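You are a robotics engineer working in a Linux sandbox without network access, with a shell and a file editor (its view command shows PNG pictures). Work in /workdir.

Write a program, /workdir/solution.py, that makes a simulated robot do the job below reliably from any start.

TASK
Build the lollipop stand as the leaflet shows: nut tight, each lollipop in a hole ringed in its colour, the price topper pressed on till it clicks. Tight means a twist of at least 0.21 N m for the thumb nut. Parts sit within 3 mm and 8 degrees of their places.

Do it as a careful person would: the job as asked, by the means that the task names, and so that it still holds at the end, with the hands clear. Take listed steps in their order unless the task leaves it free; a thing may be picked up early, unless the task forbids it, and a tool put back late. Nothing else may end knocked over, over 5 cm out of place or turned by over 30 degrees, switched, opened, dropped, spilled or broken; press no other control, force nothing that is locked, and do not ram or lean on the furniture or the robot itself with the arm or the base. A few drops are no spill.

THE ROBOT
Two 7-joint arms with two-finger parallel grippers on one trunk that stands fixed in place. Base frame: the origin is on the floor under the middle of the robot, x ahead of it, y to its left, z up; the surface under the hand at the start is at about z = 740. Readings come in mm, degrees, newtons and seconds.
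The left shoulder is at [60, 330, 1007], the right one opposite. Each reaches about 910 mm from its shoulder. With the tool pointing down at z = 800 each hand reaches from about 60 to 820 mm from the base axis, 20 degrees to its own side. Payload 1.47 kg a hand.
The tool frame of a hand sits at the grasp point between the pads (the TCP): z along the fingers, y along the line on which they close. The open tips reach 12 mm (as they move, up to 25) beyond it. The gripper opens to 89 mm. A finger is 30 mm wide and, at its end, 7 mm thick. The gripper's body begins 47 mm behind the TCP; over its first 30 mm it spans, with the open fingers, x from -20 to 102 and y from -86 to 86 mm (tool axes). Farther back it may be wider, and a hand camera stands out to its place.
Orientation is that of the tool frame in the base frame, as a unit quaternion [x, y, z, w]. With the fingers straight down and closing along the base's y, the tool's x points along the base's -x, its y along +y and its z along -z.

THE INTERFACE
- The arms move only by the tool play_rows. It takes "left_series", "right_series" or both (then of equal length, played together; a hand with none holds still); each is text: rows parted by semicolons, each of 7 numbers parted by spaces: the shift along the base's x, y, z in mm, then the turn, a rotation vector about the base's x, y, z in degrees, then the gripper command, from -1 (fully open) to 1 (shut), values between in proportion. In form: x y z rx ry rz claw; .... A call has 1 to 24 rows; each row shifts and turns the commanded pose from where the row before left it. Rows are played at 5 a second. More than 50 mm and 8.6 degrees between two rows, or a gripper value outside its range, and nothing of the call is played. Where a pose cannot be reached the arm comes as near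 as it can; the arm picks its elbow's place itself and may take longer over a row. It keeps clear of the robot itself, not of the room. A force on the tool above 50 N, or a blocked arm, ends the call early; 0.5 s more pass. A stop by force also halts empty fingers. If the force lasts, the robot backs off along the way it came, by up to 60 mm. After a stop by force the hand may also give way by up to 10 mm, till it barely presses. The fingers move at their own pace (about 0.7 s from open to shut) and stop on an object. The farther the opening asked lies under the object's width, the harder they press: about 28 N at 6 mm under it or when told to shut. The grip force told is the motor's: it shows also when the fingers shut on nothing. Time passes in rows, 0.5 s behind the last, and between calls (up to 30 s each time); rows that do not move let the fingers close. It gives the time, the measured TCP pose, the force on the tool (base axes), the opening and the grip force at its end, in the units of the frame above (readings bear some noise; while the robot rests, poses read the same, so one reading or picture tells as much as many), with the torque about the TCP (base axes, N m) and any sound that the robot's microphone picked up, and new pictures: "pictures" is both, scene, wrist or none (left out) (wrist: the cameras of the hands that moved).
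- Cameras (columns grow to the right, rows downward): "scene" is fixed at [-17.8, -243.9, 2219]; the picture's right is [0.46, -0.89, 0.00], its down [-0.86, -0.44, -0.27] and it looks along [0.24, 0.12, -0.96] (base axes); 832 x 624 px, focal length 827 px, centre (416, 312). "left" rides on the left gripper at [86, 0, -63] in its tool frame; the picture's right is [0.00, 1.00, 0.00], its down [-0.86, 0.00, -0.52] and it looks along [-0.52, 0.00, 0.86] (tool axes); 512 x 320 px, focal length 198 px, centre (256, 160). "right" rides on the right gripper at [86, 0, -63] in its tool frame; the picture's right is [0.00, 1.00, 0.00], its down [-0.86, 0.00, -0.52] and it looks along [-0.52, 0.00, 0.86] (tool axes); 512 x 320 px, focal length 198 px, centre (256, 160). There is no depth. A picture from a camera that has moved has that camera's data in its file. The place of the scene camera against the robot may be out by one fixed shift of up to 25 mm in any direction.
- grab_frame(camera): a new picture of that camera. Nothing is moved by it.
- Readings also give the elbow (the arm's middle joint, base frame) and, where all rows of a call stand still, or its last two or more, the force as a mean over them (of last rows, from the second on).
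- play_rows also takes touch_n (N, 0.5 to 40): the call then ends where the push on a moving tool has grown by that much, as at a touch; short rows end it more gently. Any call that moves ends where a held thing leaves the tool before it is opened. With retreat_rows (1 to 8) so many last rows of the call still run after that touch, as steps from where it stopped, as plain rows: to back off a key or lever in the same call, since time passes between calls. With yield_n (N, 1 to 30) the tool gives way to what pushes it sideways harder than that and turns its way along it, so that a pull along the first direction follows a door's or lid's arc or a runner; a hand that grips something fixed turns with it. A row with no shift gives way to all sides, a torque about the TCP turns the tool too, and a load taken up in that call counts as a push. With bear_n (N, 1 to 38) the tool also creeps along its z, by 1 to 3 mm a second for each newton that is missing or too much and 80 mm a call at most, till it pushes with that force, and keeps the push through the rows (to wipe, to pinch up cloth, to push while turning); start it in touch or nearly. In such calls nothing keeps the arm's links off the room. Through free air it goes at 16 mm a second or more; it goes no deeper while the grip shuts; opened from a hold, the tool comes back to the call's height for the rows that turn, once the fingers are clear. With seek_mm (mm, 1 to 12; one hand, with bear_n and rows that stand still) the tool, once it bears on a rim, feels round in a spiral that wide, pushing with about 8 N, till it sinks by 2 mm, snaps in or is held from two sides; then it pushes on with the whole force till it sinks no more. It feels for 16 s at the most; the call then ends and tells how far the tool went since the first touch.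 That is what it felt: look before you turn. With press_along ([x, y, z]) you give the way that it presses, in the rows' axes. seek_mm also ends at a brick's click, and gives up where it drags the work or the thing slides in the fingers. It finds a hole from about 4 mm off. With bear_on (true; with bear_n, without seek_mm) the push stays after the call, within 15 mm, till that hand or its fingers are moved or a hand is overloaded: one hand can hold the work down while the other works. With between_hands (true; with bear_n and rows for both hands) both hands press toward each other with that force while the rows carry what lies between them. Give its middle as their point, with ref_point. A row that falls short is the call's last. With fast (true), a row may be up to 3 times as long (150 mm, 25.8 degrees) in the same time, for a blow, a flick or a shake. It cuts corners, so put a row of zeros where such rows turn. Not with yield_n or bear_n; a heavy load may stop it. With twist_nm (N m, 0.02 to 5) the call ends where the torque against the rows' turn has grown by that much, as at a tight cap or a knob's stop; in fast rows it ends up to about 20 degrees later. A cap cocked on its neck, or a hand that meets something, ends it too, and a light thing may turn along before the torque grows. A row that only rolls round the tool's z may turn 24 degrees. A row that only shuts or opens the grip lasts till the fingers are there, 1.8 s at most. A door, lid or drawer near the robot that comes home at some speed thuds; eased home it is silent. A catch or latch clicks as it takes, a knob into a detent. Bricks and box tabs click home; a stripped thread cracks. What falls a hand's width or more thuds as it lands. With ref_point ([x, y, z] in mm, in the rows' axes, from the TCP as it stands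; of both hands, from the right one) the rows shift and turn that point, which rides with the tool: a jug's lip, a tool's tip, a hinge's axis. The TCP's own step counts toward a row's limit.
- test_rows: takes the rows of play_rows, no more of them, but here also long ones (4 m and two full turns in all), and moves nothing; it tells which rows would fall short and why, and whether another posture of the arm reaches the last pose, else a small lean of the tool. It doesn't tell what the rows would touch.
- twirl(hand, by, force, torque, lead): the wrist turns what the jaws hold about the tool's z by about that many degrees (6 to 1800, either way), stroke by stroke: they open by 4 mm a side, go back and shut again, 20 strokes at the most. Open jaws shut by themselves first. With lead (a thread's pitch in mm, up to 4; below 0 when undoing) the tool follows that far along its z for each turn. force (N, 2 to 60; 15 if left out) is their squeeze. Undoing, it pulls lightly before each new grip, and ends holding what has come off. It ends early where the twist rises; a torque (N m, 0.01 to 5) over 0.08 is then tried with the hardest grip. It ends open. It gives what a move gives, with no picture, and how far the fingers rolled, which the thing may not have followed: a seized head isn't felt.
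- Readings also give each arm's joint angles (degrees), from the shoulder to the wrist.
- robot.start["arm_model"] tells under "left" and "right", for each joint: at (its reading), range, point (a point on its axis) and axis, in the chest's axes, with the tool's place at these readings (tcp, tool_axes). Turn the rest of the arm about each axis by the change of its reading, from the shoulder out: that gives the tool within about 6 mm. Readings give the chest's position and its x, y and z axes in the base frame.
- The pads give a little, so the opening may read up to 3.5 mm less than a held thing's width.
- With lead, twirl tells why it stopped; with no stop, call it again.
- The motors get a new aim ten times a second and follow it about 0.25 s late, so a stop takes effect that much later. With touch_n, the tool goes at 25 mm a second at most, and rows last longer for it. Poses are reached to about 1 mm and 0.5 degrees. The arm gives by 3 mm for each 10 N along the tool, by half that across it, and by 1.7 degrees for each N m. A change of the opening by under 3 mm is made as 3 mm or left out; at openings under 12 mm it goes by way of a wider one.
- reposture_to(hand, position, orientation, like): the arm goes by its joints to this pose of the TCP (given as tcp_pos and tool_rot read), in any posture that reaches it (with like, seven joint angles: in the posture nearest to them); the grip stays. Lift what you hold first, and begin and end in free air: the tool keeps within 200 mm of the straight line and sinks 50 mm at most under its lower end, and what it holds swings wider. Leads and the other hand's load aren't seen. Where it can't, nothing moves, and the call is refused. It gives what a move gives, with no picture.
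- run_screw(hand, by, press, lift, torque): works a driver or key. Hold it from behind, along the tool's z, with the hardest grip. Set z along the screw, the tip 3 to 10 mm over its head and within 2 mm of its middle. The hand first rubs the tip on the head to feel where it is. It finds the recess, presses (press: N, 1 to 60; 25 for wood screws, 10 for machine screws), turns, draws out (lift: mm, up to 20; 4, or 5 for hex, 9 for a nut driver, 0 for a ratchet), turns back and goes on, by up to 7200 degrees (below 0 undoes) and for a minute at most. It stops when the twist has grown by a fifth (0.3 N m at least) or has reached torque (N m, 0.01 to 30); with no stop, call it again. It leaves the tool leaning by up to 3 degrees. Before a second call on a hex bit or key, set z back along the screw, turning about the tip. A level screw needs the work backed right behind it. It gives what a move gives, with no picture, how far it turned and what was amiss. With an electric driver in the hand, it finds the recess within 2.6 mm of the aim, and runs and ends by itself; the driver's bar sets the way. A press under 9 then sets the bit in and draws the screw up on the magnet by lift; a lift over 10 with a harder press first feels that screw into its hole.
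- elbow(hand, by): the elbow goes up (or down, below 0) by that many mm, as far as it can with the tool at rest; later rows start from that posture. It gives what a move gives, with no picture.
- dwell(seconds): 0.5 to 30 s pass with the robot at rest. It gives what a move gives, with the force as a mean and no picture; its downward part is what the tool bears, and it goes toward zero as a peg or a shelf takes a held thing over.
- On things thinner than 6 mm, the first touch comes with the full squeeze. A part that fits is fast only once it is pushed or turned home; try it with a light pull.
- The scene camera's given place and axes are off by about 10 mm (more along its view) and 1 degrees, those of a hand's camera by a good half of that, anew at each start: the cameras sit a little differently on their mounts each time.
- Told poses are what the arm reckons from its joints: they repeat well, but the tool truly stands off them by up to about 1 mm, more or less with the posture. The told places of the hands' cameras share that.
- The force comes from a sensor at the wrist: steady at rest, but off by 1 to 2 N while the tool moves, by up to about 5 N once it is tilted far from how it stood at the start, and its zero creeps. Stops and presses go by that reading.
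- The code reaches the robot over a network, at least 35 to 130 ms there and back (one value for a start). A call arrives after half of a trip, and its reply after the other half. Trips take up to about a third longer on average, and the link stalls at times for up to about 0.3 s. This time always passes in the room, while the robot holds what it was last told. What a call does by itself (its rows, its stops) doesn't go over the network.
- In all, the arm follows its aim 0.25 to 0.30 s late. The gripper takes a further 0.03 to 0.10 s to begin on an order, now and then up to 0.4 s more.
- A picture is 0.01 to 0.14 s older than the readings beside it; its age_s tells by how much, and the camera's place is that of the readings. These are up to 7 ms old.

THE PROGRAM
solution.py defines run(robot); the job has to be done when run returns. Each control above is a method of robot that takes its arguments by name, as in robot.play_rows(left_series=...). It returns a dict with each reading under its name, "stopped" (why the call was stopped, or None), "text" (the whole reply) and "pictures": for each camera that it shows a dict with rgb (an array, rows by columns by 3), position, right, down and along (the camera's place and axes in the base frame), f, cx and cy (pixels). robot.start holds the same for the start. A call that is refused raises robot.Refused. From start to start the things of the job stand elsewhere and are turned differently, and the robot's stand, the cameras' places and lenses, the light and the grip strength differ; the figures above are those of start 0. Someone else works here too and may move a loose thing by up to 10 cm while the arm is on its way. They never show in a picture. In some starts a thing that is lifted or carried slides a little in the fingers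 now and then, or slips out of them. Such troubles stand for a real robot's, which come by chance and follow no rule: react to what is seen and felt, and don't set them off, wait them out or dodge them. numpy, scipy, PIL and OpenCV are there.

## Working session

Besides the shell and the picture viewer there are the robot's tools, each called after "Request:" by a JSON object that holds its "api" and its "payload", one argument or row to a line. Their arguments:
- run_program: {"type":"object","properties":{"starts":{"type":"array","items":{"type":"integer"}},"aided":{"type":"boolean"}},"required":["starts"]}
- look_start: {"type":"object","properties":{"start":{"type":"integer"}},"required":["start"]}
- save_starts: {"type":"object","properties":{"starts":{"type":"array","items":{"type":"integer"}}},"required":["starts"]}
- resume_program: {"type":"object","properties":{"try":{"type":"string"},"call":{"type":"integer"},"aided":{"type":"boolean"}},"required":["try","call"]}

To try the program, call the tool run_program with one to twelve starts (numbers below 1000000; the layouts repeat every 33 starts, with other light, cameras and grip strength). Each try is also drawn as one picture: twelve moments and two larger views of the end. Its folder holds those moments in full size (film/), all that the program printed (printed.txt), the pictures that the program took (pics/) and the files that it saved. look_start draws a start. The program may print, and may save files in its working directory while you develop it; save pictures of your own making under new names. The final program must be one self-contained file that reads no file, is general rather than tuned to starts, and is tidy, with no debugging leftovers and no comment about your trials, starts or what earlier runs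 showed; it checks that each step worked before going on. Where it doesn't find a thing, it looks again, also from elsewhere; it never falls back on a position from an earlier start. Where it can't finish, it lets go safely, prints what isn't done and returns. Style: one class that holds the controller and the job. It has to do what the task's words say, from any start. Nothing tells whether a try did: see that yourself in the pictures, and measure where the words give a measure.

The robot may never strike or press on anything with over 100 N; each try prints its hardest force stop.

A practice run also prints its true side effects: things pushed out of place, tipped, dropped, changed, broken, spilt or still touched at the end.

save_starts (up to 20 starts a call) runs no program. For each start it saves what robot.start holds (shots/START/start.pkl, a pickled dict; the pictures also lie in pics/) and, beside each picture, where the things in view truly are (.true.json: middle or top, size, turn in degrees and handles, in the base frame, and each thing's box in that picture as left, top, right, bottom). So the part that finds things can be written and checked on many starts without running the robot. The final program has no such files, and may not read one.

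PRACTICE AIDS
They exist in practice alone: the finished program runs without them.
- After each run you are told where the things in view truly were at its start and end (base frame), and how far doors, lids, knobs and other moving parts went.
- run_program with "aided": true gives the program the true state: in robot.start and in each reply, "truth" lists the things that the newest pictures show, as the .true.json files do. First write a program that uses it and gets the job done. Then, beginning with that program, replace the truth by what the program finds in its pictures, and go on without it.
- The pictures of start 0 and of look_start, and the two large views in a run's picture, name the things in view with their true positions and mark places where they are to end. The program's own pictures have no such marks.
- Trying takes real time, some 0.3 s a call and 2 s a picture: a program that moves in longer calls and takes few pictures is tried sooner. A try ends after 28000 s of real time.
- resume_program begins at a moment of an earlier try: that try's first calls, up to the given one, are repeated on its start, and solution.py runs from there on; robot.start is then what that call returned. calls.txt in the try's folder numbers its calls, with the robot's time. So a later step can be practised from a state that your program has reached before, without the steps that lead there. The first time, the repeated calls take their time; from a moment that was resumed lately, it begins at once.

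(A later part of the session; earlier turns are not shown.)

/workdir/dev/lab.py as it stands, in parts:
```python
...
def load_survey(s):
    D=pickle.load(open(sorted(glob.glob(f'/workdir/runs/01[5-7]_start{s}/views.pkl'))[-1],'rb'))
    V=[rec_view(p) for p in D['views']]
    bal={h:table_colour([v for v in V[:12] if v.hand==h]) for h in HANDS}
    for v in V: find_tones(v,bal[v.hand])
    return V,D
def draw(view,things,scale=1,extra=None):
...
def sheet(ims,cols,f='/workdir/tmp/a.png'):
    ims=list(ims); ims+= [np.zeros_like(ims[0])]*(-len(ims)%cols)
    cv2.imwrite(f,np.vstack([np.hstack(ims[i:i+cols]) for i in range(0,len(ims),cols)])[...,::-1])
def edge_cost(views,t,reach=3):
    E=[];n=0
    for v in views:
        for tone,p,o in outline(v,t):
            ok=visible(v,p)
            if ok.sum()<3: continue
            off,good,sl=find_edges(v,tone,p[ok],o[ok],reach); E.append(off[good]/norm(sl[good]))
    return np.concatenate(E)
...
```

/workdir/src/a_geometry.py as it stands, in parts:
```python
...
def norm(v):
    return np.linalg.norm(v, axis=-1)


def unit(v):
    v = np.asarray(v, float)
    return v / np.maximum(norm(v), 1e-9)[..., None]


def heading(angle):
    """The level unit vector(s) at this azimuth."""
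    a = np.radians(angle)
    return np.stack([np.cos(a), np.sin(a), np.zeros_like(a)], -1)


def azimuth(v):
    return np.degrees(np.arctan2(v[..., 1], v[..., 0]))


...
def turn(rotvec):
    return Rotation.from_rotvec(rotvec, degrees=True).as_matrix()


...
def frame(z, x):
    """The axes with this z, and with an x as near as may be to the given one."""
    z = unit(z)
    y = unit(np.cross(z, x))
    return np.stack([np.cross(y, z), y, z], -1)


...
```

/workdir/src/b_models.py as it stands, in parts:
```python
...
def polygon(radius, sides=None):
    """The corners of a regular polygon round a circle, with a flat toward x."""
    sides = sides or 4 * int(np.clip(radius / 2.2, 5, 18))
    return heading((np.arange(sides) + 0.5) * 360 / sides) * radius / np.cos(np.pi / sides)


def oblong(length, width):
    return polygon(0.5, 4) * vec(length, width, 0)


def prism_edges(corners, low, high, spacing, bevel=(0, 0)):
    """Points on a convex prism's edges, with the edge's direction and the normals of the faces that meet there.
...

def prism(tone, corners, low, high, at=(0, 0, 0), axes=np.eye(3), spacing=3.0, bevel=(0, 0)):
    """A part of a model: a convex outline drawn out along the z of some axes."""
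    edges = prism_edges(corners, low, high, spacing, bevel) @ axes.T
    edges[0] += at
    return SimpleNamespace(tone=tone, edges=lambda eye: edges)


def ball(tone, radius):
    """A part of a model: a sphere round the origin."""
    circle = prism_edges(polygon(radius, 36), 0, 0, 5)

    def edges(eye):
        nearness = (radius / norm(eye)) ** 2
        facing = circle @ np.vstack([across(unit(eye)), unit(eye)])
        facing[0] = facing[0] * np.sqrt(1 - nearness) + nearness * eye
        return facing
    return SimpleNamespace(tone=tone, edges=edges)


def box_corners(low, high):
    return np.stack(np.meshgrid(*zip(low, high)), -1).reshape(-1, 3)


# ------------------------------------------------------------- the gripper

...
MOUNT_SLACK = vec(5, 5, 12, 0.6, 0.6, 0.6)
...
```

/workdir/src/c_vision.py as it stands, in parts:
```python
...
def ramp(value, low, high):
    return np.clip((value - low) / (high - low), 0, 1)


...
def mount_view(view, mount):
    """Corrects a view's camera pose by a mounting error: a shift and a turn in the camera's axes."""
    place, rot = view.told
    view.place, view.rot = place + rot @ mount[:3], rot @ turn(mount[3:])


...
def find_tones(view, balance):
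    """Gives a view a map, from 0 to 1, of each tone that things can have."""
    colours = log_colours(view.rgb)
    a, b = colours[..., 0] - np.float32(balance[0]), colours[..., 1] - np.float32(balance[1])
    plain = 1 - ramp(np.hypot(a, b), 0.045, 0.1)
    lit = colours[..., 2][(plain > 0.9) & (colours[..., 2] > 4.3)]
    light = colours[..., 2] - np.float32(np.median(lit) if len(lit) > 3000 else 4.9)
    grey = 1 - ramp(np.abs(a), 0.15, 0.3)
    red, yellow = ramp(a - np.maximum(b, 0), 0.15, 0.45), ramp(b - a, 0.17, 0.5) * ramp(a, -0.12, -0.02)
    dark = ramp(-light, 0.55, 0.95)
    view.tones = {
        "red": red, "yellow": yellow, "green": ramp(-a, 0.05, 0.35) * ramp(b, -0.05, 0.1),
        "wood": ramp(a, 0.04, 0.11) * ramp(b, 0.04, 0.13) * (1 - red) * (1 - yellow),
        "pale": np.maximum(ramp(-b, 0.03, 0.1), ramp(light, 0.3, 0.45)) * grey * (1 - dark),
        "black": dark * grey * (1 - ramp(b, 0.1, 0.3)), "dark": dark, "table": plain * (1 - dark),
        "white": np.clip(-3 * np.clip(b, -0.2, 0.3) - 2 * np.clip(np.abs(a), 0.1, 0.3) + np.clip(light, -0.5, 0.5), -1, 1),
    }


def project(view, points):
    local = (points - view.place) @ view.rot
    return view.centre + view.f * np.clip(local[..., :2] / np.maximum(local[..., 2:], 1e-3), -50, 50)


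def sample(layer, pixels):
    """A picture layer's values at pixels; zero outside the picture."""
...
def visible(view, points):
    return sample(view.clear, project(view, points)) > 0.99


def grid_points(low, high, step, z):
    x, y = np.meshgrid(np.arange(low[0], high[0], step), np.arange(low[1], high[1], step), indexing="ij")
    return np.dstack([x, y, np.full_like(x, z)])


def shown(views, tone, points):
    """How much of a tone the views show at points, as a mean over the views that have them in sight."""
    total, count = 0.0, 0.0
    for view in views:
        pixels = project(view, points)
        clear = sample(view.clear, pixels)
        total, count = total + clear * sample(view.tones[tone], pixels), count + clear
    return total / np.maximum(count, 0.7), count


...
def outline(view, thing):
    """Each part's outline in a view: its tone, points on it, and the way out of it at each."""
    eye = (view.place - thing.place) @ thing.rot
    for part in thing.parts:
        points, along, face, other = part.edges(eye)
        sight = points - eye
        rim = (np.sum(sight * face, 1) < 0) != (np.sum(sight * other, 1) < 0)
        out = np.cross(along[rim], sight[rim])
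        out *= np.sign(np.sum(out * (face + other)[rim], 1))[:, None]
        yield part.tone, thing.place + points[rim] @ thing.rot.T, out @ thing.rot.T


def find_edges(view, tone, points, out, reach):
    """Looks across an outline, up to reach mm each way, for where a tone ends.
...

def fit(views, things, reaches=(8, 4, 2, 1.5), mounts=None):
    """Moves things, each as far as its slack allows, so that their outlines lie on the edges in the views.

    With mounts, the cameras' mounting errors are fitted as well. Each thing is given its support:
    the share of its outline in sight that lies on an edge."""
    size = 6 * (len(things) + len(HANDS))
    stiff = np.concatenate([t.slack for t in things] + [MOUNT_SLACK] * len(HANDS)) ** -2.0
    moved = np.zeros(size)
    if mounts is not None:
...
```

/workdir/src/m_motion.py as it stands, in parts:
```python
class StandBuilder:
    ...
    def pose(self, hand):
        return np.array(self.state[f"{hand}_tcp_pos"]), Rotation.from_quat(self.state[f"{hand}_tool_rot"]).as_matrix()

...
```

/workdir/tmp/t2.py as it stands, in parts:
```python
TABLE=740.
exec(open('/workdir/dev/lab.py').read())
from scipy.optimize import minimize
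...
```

View /workdir/tmp/a.png

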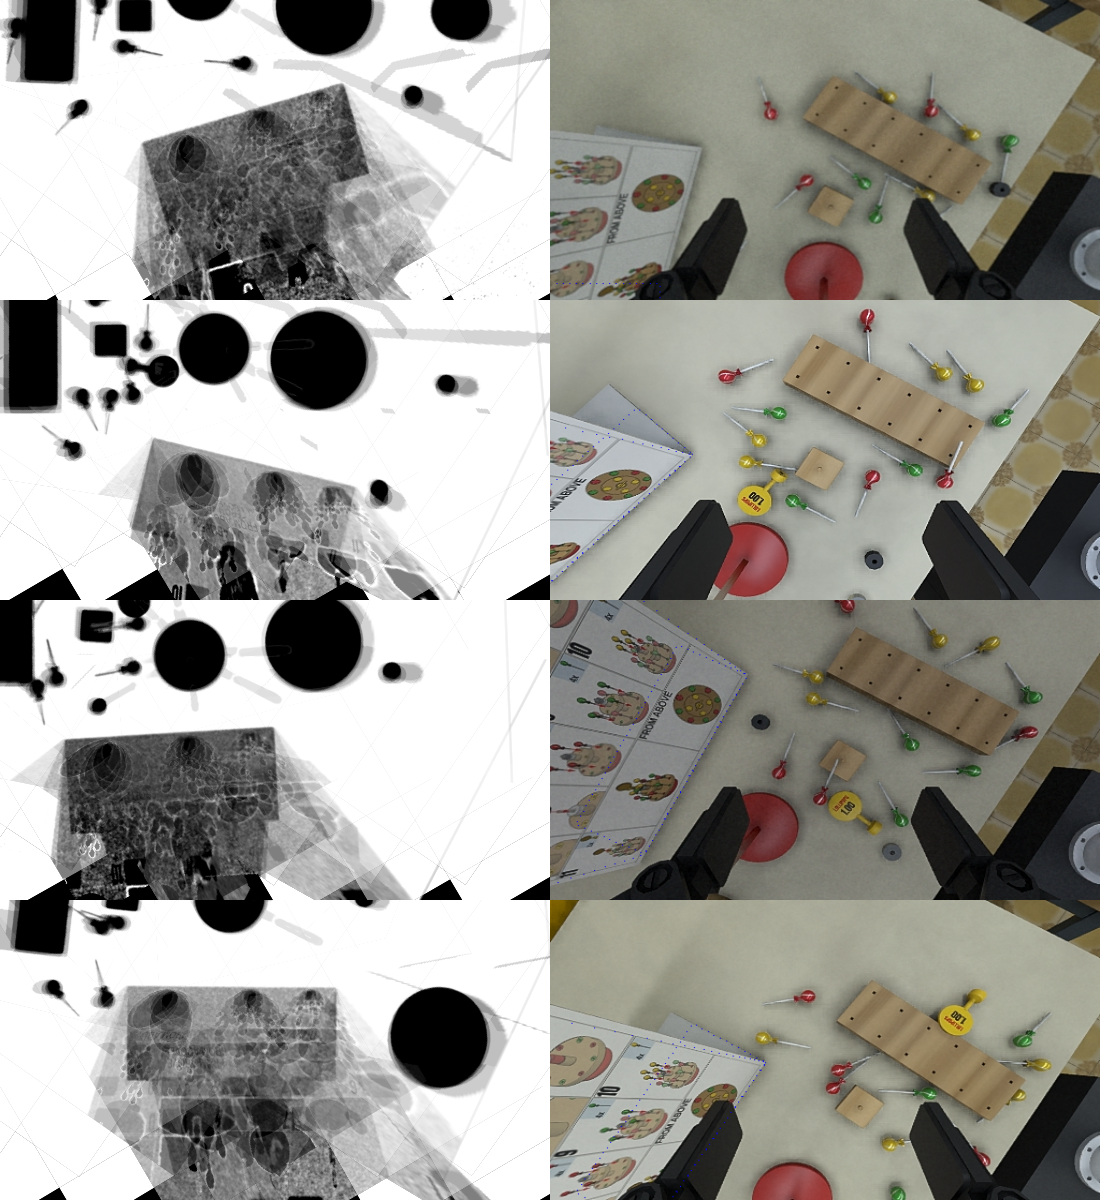

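```bash
cd /workdir && python3 - <<'EOF'
s=open('src/b_models.py').read()
s=s.replace('''def prism(tone, corners, low, high, at=(0, 0, 0), axes=np.eye(3), spacing=3.0, bevel=(0, 0)):
    """A part of a model: a convex outline drawn out along the z of some axes."""
    edges = prism_edges(corners, low, high, spacing, bevel) @ axes.T
    edges[0] += at
    return SimpleNamespace(tone=tone, edges=lambda eye: edges)
''','''def prism(tone, corners, low, high, at=(0, 0, 0), axes=np.eye(3), spacing=3.0, bevel=(0, 0), trust=1.0):
    """A part of a model: a convex outline drawn out along the z of some axes."""
    edges = prism_edges(corners, low, high, spacing, bevel) @ axes.T
    edges[0] += at
    return SimpleNamespace(tone=tone, trust=trust, edges=lambda eye: edges)


def spot(tone, radius, z, at=(0, 0, 0), trust=1.0):
    """A part of a model: a level disc."""
    return prism(tone, polygon(radius), z, z, at, trust=trust)
''').replace("return SimpleNamespace(tone=tone, edges=edges)","return SimpleNamespace(tone=tone, trust=1.0, edges=edges)")
s=s.replace('''def box_corners''','''def beads(points, radius=0.0):
    """Points with a radius each; solids are sets of these."""
    points = np.reshape(points, (-1, 3))
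    return np.c_[points, np.full(len(points), radius)]


def rod(start, end, radius):
    return beads(np.linspace(start, end, int(norm(np.subtract(end, start)) / 3) + 2), radius)


def drum(radius, low, high, step=5.0):
    """Beads on the wall and the top of an upright cylinder."""
    hoops = [(radius, z) for z in np.linspace(low, high, int((high - low) / 8) + 2)]
    hoops += [(r, high) for r in np.arange(radius - 1.4 * step, 0, -1.4 * step)]
    return beads(np.concatenate([r * heading(np.linspace(0, 360, int(6.3 * r / step) + 3)) + z * UP for r, z in hoops]))


def slab(length, width, z, step=5.0):
    """Beads on a level rectangle."""
    x, y = (np.linspace(-size / 2, size / 2, int(size / step) + 2) for size in (length, width))
    return beads(np.stack(np.meshgrid(x, y, z), -1))


def placed(solid, place, rot=np.eye(3)):
    return np.c_[solid[:, :3] @ rot.T + place, solid[:, 3]]


def box_corners''')
a=s.index('# ------------------------------------------------------------- the gripper')
s=s[:a]+'''# -------------------------------------------------------------- the things

TABLE = 740.0
COLOURS = ("red", "green", "yellow")
HEAD, STICK, HOLE_DEPTH = 12.5, 82.5, 12.5
POST_TOP = 176.0
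SIGN = 70.0
RINGS = {"large tier": [(COLOURS[k % 2], 80 * heading(45.0 * k) + 16 * UP) for k in range(8)],
         "small tier": [("yellow", 42 * heading(45.0 + 90 * k) + 16 * UP) for k in range(4)]}
FACING_Y = turn(-90 * EX)
LEANING = turn(18 * EY)

# How far a fit may move a thing: along x, y and z, and about them.
ROUND = vec(30, 30, 0.05, 0.02, 0.02, 0.02)
FLAT = vec(30, 30, 0.05, 0.02, 0.02, 20)
LOOSE = vec(30, 30, 30, 30, 30, 30)
ROLLING = vec(30, 30, 10, 0.02, 0.02, 0.02)


def tier(name, radius, height):
    parts = [prism("wood", polygon(radius + 0.5), -1, 16, spacing=8, trust=0.02)]
    parts += [spot(colour, 9.25, 0, at) for colour, at in RINGS[name]]
    return parts, np.r_[drum(radius, 0, 16), drum(16, 16, height)], FLAT


def lollipop(colour):
    return [ball(colour, HEAD)], np.r_[beads(0 * UP, HEAD), rod(15 * UP, 20 * UP, 5), rod(24 * UP, 80.5 * UP, 2)], ROLLING


# Each kind's parts as they look, its solid, and its slack. Upright things have their origin on the table,
# a lollipop in its head with z along the stick, the topper in its socket's mouth with z toward the sign.
MODELS = {
    "foot": ([prism("red", polygon(67.5), 0, 9, spacing=6)],
             np.r_[drum(68, 0, 13), rod(16 * UP, 128 * UP, 7), rod(128 * UP, 172 * UP, 4.5)], ROUND),
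    "large tier": tier("large tier", 92, 42),
    "small tier": tier("small tier", 56, 38),
    "block": ([prism("wood", oblong(310, 95), 0, 23, spacing=8, trust=0.1)]
              + [prism("dark", oblong(4.5, 4.5), 23, 23, (x, y, 0), trust=0.5)
                 for x in np.arange(-137.5, 140, 55) for y in (-30, 30)],
              np.r_[slab(310, 95, 23), slab(310, 95, 12, 7)], FLAT),
    "peg block": ([prism("wood", oblong(58.5, 58.5), 0, 11, trust=0.1)],
                  np.r_[slab(58.5, 58.5, 11), rod(14 * UP, 21 * UP, 4)], FLAT),
    "leaflet": ([prism("pale", oblong(1, 416), 0, 310, axes=LEANING, spacing=12, trust=0.01),
                 prism("pale", oblong(185, 416), 0, 1, (92, 0, 0), spacing=12, trust=0.01)],
                placed(slab(320, 420, 0, 12) + vec(-160, 0, 0, 2), 0 * UP, LEANING @ turn(90 * EY)), FLAT),
    "topper": ([prism("yellow", polygon(12.5, 28), 0, 14, bevel=(2, 2)), prism("yellow", polygon(4), 16, 41),
                prism("yellow", polygon(28.2), -2.2, 2.2, SIGN * UP, FACING_Y)],
               np.r_[drum(12.5, 0, 14), rod(14 * UP, 42 * UP, 4), placed(drum(26, 0, 0) + vec(0, 0, 0, 2.3), SIGN * UP, FACING_Y)],
               LOOSE),
    "spacer": ([prism("red", polygon(15), 0, 22), spot("dark", 7.7, 22)], drum(15, 0, 22), ROUND),
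    "collar": ([spot("pale", 16, 9), spot("dark", 4.3, 9)], drum(16, 0, 9), ROUND),
    "nut": ([prism("black", polygon(14.7), 0, 14)], drum(15, 0, 14), ROUND),
    **{colour: lollipop(colour) for colour in COLOURS},
}


def make_thing(kind, place, rot=np.eye(3), views=()):
    parts, solid, slack = MODELS[kind]
    return SimpleNamespace(kind=kind, place=np.array(place, float), rot=rot, parts=parts, solid=solid, slack=slack,
                           views=list(views), sighted=0, support=0.0)


def altered(thing, **changes):
    return SimpleNamespace(**{**vars(thing), **changes})


def solid_of(things):
    return np.concatenate([np.zeros((0, 4))] + [placed(t.solid, t.place, t.rot) for t in things])


'''+s[a:]
open('src/b_models.py','w').write(s)

s=open('src/c_vision.py').read()
s=s.replace('''"""Each part's outline in a view: its tone, points on it, and the way out of it at each."""''','''"""Each part of a thing with its outline in a view: points on it, and the way out of it at each."""''')
s=s.replace("yield part.tone, thing.place","yield part, thing.place")
a=s.index('def fit(')
s=s[:a]+'''def edge_rows(thing, reach):
    """For each part and view of a thing: the edges' offsets, and their change with the thing's and the camera's pose."""
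    for view in thing.views:
        if not visible(view, thing.place + thing.solid[::len(thing.solid) // 12 + 1, :3] @ thing.rot.T).any():
            continue
        for part, points, out in outline(view, thing):
            seen = visible(view, points)
            if seen.sum() >= 3:
                offset, good, slope = find_edges(view, part.tone, points[seen], out[seen], reach)
                points, pull = points[seen], slope @ view.rot.T
                by_thing = np.c_[pull, np.radians(np.cross(points - thing.place, pull))]
                by_mount = -np.c_[slope, np.radians(np.cross((points - view.place) @ view.rot, slope))]
                yield view.hand, offset, good * part.trust, norm(slope), by_thing, by_mount


def fit(things, reaches=(8, 4, 2, 1.5), mounts=None):
    """Moves things, each as far as its slack allows, so that their outlines lie on the edges in their views.

    With mounts, the cameras' mounting errors are fitted as well. Each thing is given its support:
    the share of its outline in sight that lies on an edge."""
    count = len(things)
    stiff = np.concatenate([t.slack for t in things] + [MOUNT_SLACK] * len(HANDS)) ** -2.0
    moved = np.zeros((count + len(HANDS), 6))
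    if mounts is not None:
        moved[count:] = [mounts[h] for h in HANDS]
    for reach in reaches:
        blocks = [np.zeros((0, moved.size + 4))]
        for k, thing in enumerate(things):
            for hand, offset, trust, scale, by_thing, by_mount in edge_rows(thing, reach):
                rows = np.zeros((len(offset), *moved.shape))
                rows[:, k], rows[:, count + HANDS.index(hand)] = by_thing, by_mount * (mounts is not None)
                blocks.append(np.c_[np.full(len(offset), k), offset, trust, scale, rows.reshape(len(offset), -1)])
        table = np.concatenate(blocks)
        (owners, offsets, trusts, scales), rows = table[:, :4].T, table[:, 4:]
        change = np.zeros(moved.size)
        for spread in np.geomspace(1, 0.25, 5):
            weight = trusts / (1 + ((offsets - rows @ change) / np.maximum(0.5, spread * reach * scales)) ** 2) ** 2
            change = np.linalg.solve(rows.T * weight @ rows + np.diag(stiff), rows.T * weight @ offsets - stiff * moved.ravel())
        close = (trusts > 0) & (np.abs(offsets - rows @ change) < np.maximum(0.9, 0.9 * scales))
        moved += change.reshape(-1, 6)
        for k, (thing, (shift, spin)) in enumerate(zip(things, change.reshape(-1, 2, 3))):
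            thing.place, thing.rot = thing.place + shift, turn(spin) @ thing.rot
            thing.sighted = np.sum(owners == k)
            thing.support = close[owners == k].sum() / max(thing.sighted, 15)
        if mounts is not None:
            mounts.update(zip(HANDS, moved[count:].copy()))
            for view in (v for t in things for v in t.views):
                mount_view(view, mounts[view.hand])
    return things[0]
'''
s=s.replace('''def shown(views, tone, points):
    """How much of a tone the views show at points, as a mean over the views that have them in sight."""
    total, count = 0.0, 0.0
    for view in views:
        pixels = project(view, points)
        clear = sample(view.clear, pixels)
        total, count = total + clear * sample(view.tones[tone], pixels), count + clear
    return total / np.maximum(count, 0.7), count''','''def shown(views, tone, points):
    """How much of a tone the views show at points, as a mean over the views that have them in sight."""
    total, count = 0.0, 0.0
    for view in views:
        pixels = project(view, points)
        clear = sample(view.clear, pixels)
        total, count = total + clear * sample(view.tones[tone], pixels), count + clear
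    return np.float32(total / np.maximum(count, 0.7))''')
s=s.replace("ramp(-b, 0.03, 0.1)","ramp(-b, 0.02, 0.08)")
open('src/c_vision.py','w').write(s)
s=open('dev/lab.py').read()
s=s.replace("for tone,p,o in outline(v,t):","for part,p,o in outline(v,t):").replace("find_edges(v,tone,","find_edges(v,part.tone,")
open('dev/lab.py','w').write(s)
EOF
cat > src/d_detect.py <<'EOF'


# ---------------------------------------------------------- finding things

WHOLE_TABLE = (vec(140, -740), vec(1040, 860))

# How each kind is searched for: its tone, the heights and outline at which that shows, and the turns to try.
SEARCH = {
    "foot": ("red", [9], polygon(66), [0]),
    "large tier": ("wood", [14], polygon(91), [0]),
    "block": ("wood", [20], oblong(310, 95), range(0, 180, 4)),
    "leaflet": ("pale", [2], oblong(50, 416) + 25 * EX, range(-60, 61, 3)),
    "small tier": ("wood", [14], polygon(55), [0]),
    "peg block": ("wood", [9], oblong(58, 58), range(0, 90, 10)),
    "topper": ("yellow", [6, 20], polygon(17), [0]),
    "spacer": ("red", [16], polygon(14), [0]),
    "nut": ("black", [10], polygon(13), [0]),
    "collar": ("pale", [9], polygon(15), [0]),
    **{colour: (colour, [HEAD, 24, 35], polygon(11), [0]) for colour in COLOURS},
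}
COUNTS = {**dict.fromkeys(SEARCH, 1), "spacer": 2, **dict.fromkeys(COLOURS, 4)}


def blanked(views, things):
    """The views, with the tones of these things wiped out."""
    copies = []
    for view in views:
        tones = {tone: layer.copy() for tone, layer in view.tones.items()}
        for thing in things:
            hulls = [(points, [part.tone]) for part, points, _ in outline(view, thing)]
            if thing.kind in ("leaflet", "topper"):
                hulls = [(points, [*COLOURS, "wood", "black", "pale"]) for points, _ in hulls]
            if thing.kind in COLOURS:
                hulls.append((thing.place + drum(7, 10, 24)[:, :3] @ thing.rot.T, [thing.kind]))
            for points, wiped in hulls:
                points = points[(points - view.place) @ view.rot[:, 2] > 15]
                hull = cv2.convexHull(np.round(project(view, points)).astype(np.int32)) if len(points) > 2 else None
                for tone in wiped if hull is not None else ():
                    cv2.fillConvexPoly(tones[tone], hull, 0)
                    cv2.polylines(tones[tone], [hull], True, 0, 3)
        copies.append(altered(view, tones=tones))
    return copies


def candidates(views, kind, region, count):
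    """The likeliest places and turns of a kind: where its tone fills its outline and the table shows round it."""
    tone, heights, corners, yaws = SEARCH[kind]
    size = norm(corners).max()
    step = 2.5 if size < 45 else 5.0
    half = int((size + 22) / step)
    best, turns, levels = -1.0, 0.0, 0.0
    for height in heights:
        grid = grid_points(*region, step, TABLE + height)
        own, table = shown(views, tone, grid), shown(views, "table", grid)
        for yaw in yaws:
            inside = np.zeros((2 * half + 1, 2 * half + 1), np.uint8)
            pixels = (corners @ turn(yaw * UP).T)[:, 1::-1] / step + half
            cv2.fillConvexPoly(inside, np.round(16 * pixels).astype(np.int32), 1, shift=4)
            away = cv2.distanceTransform(1 - inside, cv2.DIST_L2, 3) * step
            band = np.float32((away > 6) & (away < 18))
            if kind == "leaflet":
                band *= (np.stack(np.indices(band.shape), -1) - half) @ heading(yaw)[:2] * step < 50
            score = (cv2.filter2D(own, -1, inside / np.float32(inside.sum()))
                     * (0.4 + cv2.filter2D(0.6 * table - 0.3 * own, -1, band / band.sum())))
            better = score > best
            best, turns, levels = np.maximum(score, best), np.where(better, yaw, turns), np.where(better, height, levels)
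    found = []
    while len(found) < count and best.max() > 0.15:
        cell = np.unravel_index(best.argmax(), best.shape)
        found.append((vec(*grid[cell][:2], TABLE + levels[cell]), float(turns[cell])))
        best[norm(grid - grid[cell]) < 1.5 * norm(corners).min()] = 0
    return found


def stick_merit(views, colour, head, ways):
    """How well a white stick, and the wrapper's twist at its root, show along each of some directions from a head."""
    total, count = 0.0, 1e-6
    for view in views:
        if not visible(view, head[None])[0]:
            continue
        points = head + ways[:, None] * np.r_[np.arange(28, 81, 4.0), 89, 93][:, None]
        sight = points - view.place
        aside = unit(np.cross(ways[:, None], sight)) * np.maximum(4.5, 2.6 * norm(sight) / view.f)[..., None]
        middle, left, right = (sample(view.tones["white"], project(view, points + k * aside)) for k in (0, 1, -1))
        seen = visible(view, points)
        ridge = np.clip(middle - 0.6 * np.maximum(left, right) - 0.4 * np.minimum(left, right), -0.1, 0.5) * seen
        ridge = np.minimum(ridge, np.maximum(middle - np.maximum(left, right), 0) * 3)
        twist = sample(view.tones[colour], project(view, head + ways[:, None] * vec(17, 21)[:, None])).mean(1)
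        total = total + ridge[:, :-2].sum(1) - np.maximum(ridge[:, -2:], 0).sum(1) + 1.5 * twist
        count += 14
    return total / count + np.zeros(len(ways))


def directions(azimuths, elevations):
    az, el = (v.ravel() for v in np.meshgrid(azimuths, elevations))
    return heading(az) * np.cos(np.radians(el))[:, None] + UP * np.sin(np.radians(el))[:, None]


def fit_lollipop(thing, reaches=(8, 4, 2, 1.5)):
    """Fits a lying lollipop's head, then finds its stick."""
    fit([thing], reaches)
    if thing.place[2] < TABLE + HEAD + 4:
        sight = unit(np.mean([unit(thing.place - v.place) for v in thing.views], 0))
        thing.place = thing.place + sight * (TABLE + HEAD - thing.place[2]) / min(sight[2], -0.5)
        fit([thing], (3, 1.5)) if len(thing.views) > 8 else None
    resting = -np.degrees(np.arcsin((HEAD - 2) / (STICK - 2)))
    ways = directions(np.arange(0, 360, 2.0), resting + np.arange(-24, 49, 6))
    for _ in range(2):
        slope = np.degrees(np.arcsin(ways[:, 2]))
        merit = stick_merit(thing.views, thing.kind, thing.place, ways) * (1 - 0.06 * ramp(np.abs(slope - resting), 0, 4))
        best = merit.argmax()
        thing.rot, thing.stick = frame(ways[best], UP), merit[best]
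        ways = directions(azimuth(ways[best]) + np.arange(-3, 3.1, 0.5), slope[best] + np.arange(-6, 6.1, 1.5))
    return thing


def fit_topper(views, near):
    """Tries the topper in all lies round a place where its sign may be, and fits the likeliest."""
    marks = np.r_[placed(beads(r * heading(np.arange(0, 360, 45.0))), SIGN * UP, FACING_Y) if (r := 23) else 0,
                  rod(18 * UP, 38 * UP, 0)[::2], beads(8 * heading(np.arange(0, 360, 90.0)) + 7 * UP),
                  beads(vec(0, 0, 3)), beads(vec(0, 0, 11))][:, :3] - SIGN * UP
    rots = np.array([frame(way, np.cross(UP, way)) @ turn(roll * UP)
                     for way in directions(np.arange(0, 360, 8.0), [-20, -7, 7, 20, 35]) for roll in range(0, 180, 30)])
    tries = []
    for shift in (vec(x, y, z) for x in (-7, 0, 7) for y in (-7, 0, 7) for z in (5, 17, 28)):
        sign = vec(near[0], near[1], TABLE) + shift
        points = sign + marks @ rots.transpose(0, 2, 1)
        merit = shown(views, "yellow", points).mean(1) - (points[..., 2].min(1) < TABLE - 6)
        tries.append((merit.max(), sign, rots[merit.argmax()]))
    tries.sort(key=lambda entry: -entry[0])
    fits = [fit([make_thing("topper", sign - SIGN * rot[:, 2], rot, views)], (10, 7, 5, 3, 2)) for _, sign, rot in tries[:4]]
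    return max(fits, key=lambda t: t.support)


def examine(views, kind, place, yaw, rough):
    """Fits a kind at a candidate place."""
    views = [v for v in views if visible(v, place + np.r_[0 * UP[None], SEARCH[kind][2]]).any()]
    if kind == "topper":
        return fit_topper(views, place)
    if kind in COLOURS:
        return fit_lollipop(make_thing(kind, place, views=views))
    place = vec(place[0], place[1], TABLE)
    if kind in RINGS:
        yaws = np.arange(0, 90, 2.0)
        yaw = yaws[sum(shown(views, colour, place + at @ turn(yaws[:, None] * UP).transpose(0, 2, 1))
                       for colour, at in RINGS[kind]).argmax()]
    return fit([make_thing(kind, place, turn(yaw * UP), views)], (14, 8, 5) if rough else (10, 5, 3, 2))


def detect(views, kinds, region, known=(), rough=False):
    """Things of these kinds that the views show in a region of the table, other than the known ones."""
    found = []
    fresh = blanked(views, known)
    for kind in kinds:
        wanted = COUNTS[kind] - sum(t.kind == kind for t in known)
        if wanted <= 0:
            continue
        tried = [examine(views, kind, place, yaw, rough)
                 for place, yaw in candidates(fresh, kind, region, 1 if rough else wanted + 3)]
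        kept = []
        for thing in sorted(tried, key=lambda t: -t.support):
            alone = all(norm(thing.place - other.place) > 18 for other in [*known, *found, *kept] if other.kind != "leaflet")
            if len(kept) < wanted and alone and (rough or credible(thing)):
                kept.append(thing)
        found += kept
        fresh = blanked(fresh, kept)
    return found


def credible(thing):
    print('   ', thing.kind, thing.place.round(), round(thing.support, 2), thing.sighted, round(getattr(thing, 'stick', 0), 2)) if VERBOSE else 0
    return thing.support > (0.25 if thing.kind == "leaflet" else 0.4) and getattr(thing, "stick", 1) > 0.1
EOF
cat >> dev/lab.py <<'EOF'
VERBOSE=False
def survey(V):
    m={h:np.zeros(6) for h in HANDS}
    big=detect(V,('foot','large tier','block'),WHOLE_TABLE,rough=True)
    for t in big: t.views=V
    fit(big,(14,8,5,3,2),m)
    T=big+detect(V,[k for k in SEARCH],WHOLE_TABLE,big)
    fit([t for t in T if t.kind not in('leaflet','topper')],(3,2),m)
    return T,m
def compare(T,truth):
    out=[]; seen=set()
    for t in truth:
        k={'stand foot':'foot','thumb nut':'nut','price topper':'topper'}.get(t['name'],t['name'].replace(' lollipop','')); c=vec(*t['centre'])
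        P=[x.place+35*x.rot[:,2] if k in COLOURS else x.place+UP*t['size'][2]/2 for x in T if x.kind==k]
        if not P: out.append((k,'MISSING')); continue
        i=np.argmin(norm(np.array(P)-c)); e=P[i]-c
        if norm(e)>2.2: out.append((k,c.astype(int).tolist(),e.round(1).tolist()))
    return out
EOF
cat > tmp/d1.py <<'EOF'
exec(open('/workdir/dev/lab.py').read())
VERBOSE=len(sys.argv)==2
for s in map(int,sys.argv[1:]):
    t0=time.time(); V,D=load_survey(s); T,m=survey(V[:12])
    miss={k:COUNTS[k]-sum(t.kind==k for t in T) for k in COUNTS}
    print(s,'%.1fs'%(time.time()-t0),{k:v for k,v in miss.items() if v},compare(T,D['truth']),'min sup',min((round(t.support,2),t.kind) for t in T if t.kind!='leaflet'),'stick',min(round(t.stick,2) for t in T if t.kind in COLOURS))
    pickle.dump(([(t.kind,t.place,t.rot) for t in T],m),open(f'/workdir/tmp/world{s}.pkl','wb'))
if VERBOSE: sheet([draw(V[k],T,1.5) for k in (1,3,9,10)],2)
EOF
python3 tmp/d1.py 36
```

```text
    leaflet [824.  58. 740.] 0.63 573 0
    small tier [430. 391. 740.] 0.89 808 0
    peg block [ 579. -230.  740.] 0.85 488 0
    topper [ 629. -193.  752.] 0.69 591 0
    spacer [665. 442. 740.] 0.98 232 0
    spacer [876. 308. 740.] 0.83 249 0
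    nut [ 418. -128.  740.] 0.84 238 0
    collar [397. -40. 740.] 0.82 245 0
    red [ 500. -261.  752.] 0.75 216 0.42
    red [ 396. -311.  752.] 0.75 216 0.5
    red [ 655. -507.  752.] 0.7 144 0.47
    red [ 792. -300.  752.] 0.67 144 0.48
    green [ 375. -454.  752.] 0.74 144 0.37
    green [ 448. -305.  752.] 0.64 216 0.41
    green [ 687. -283.  752.] 0.63 189 0.34
    green [ 587. -158.  752.] 0.62 210 0.42
    yellow [ 498. -480.  752.] 0.75 133 0.33
    yellow [ 443. -487.  752.] 0.74 144 0.38
    yellow [ 685. -182.  752.] 0.73 180 0.39
    yellow [ 689. -225.  752.] 0.6 169 0.35
36 9.0s {} [('spacer', [879, 308, 751], [-2.4, 0.1, -0.0]), ('red', [492, -227, 748], [-0.0, 0.6, -3.0]), ('red', [776, -330, 748], [-0.6, 0.8, -2.6]), ('red', [636, -481, 748], [0.6, 0.3, -4.3]), ('green', [481, -309, 748], [0.8, 0.9, -3.0]), ('green', [366, -489, 748], [-0.7, -0.4, -2.9]), ('yellow', [471, -507, 748], [-0.5, -2.0, -5.4])] min sup (np.float64(0.6), 'green') stick 0.33
```

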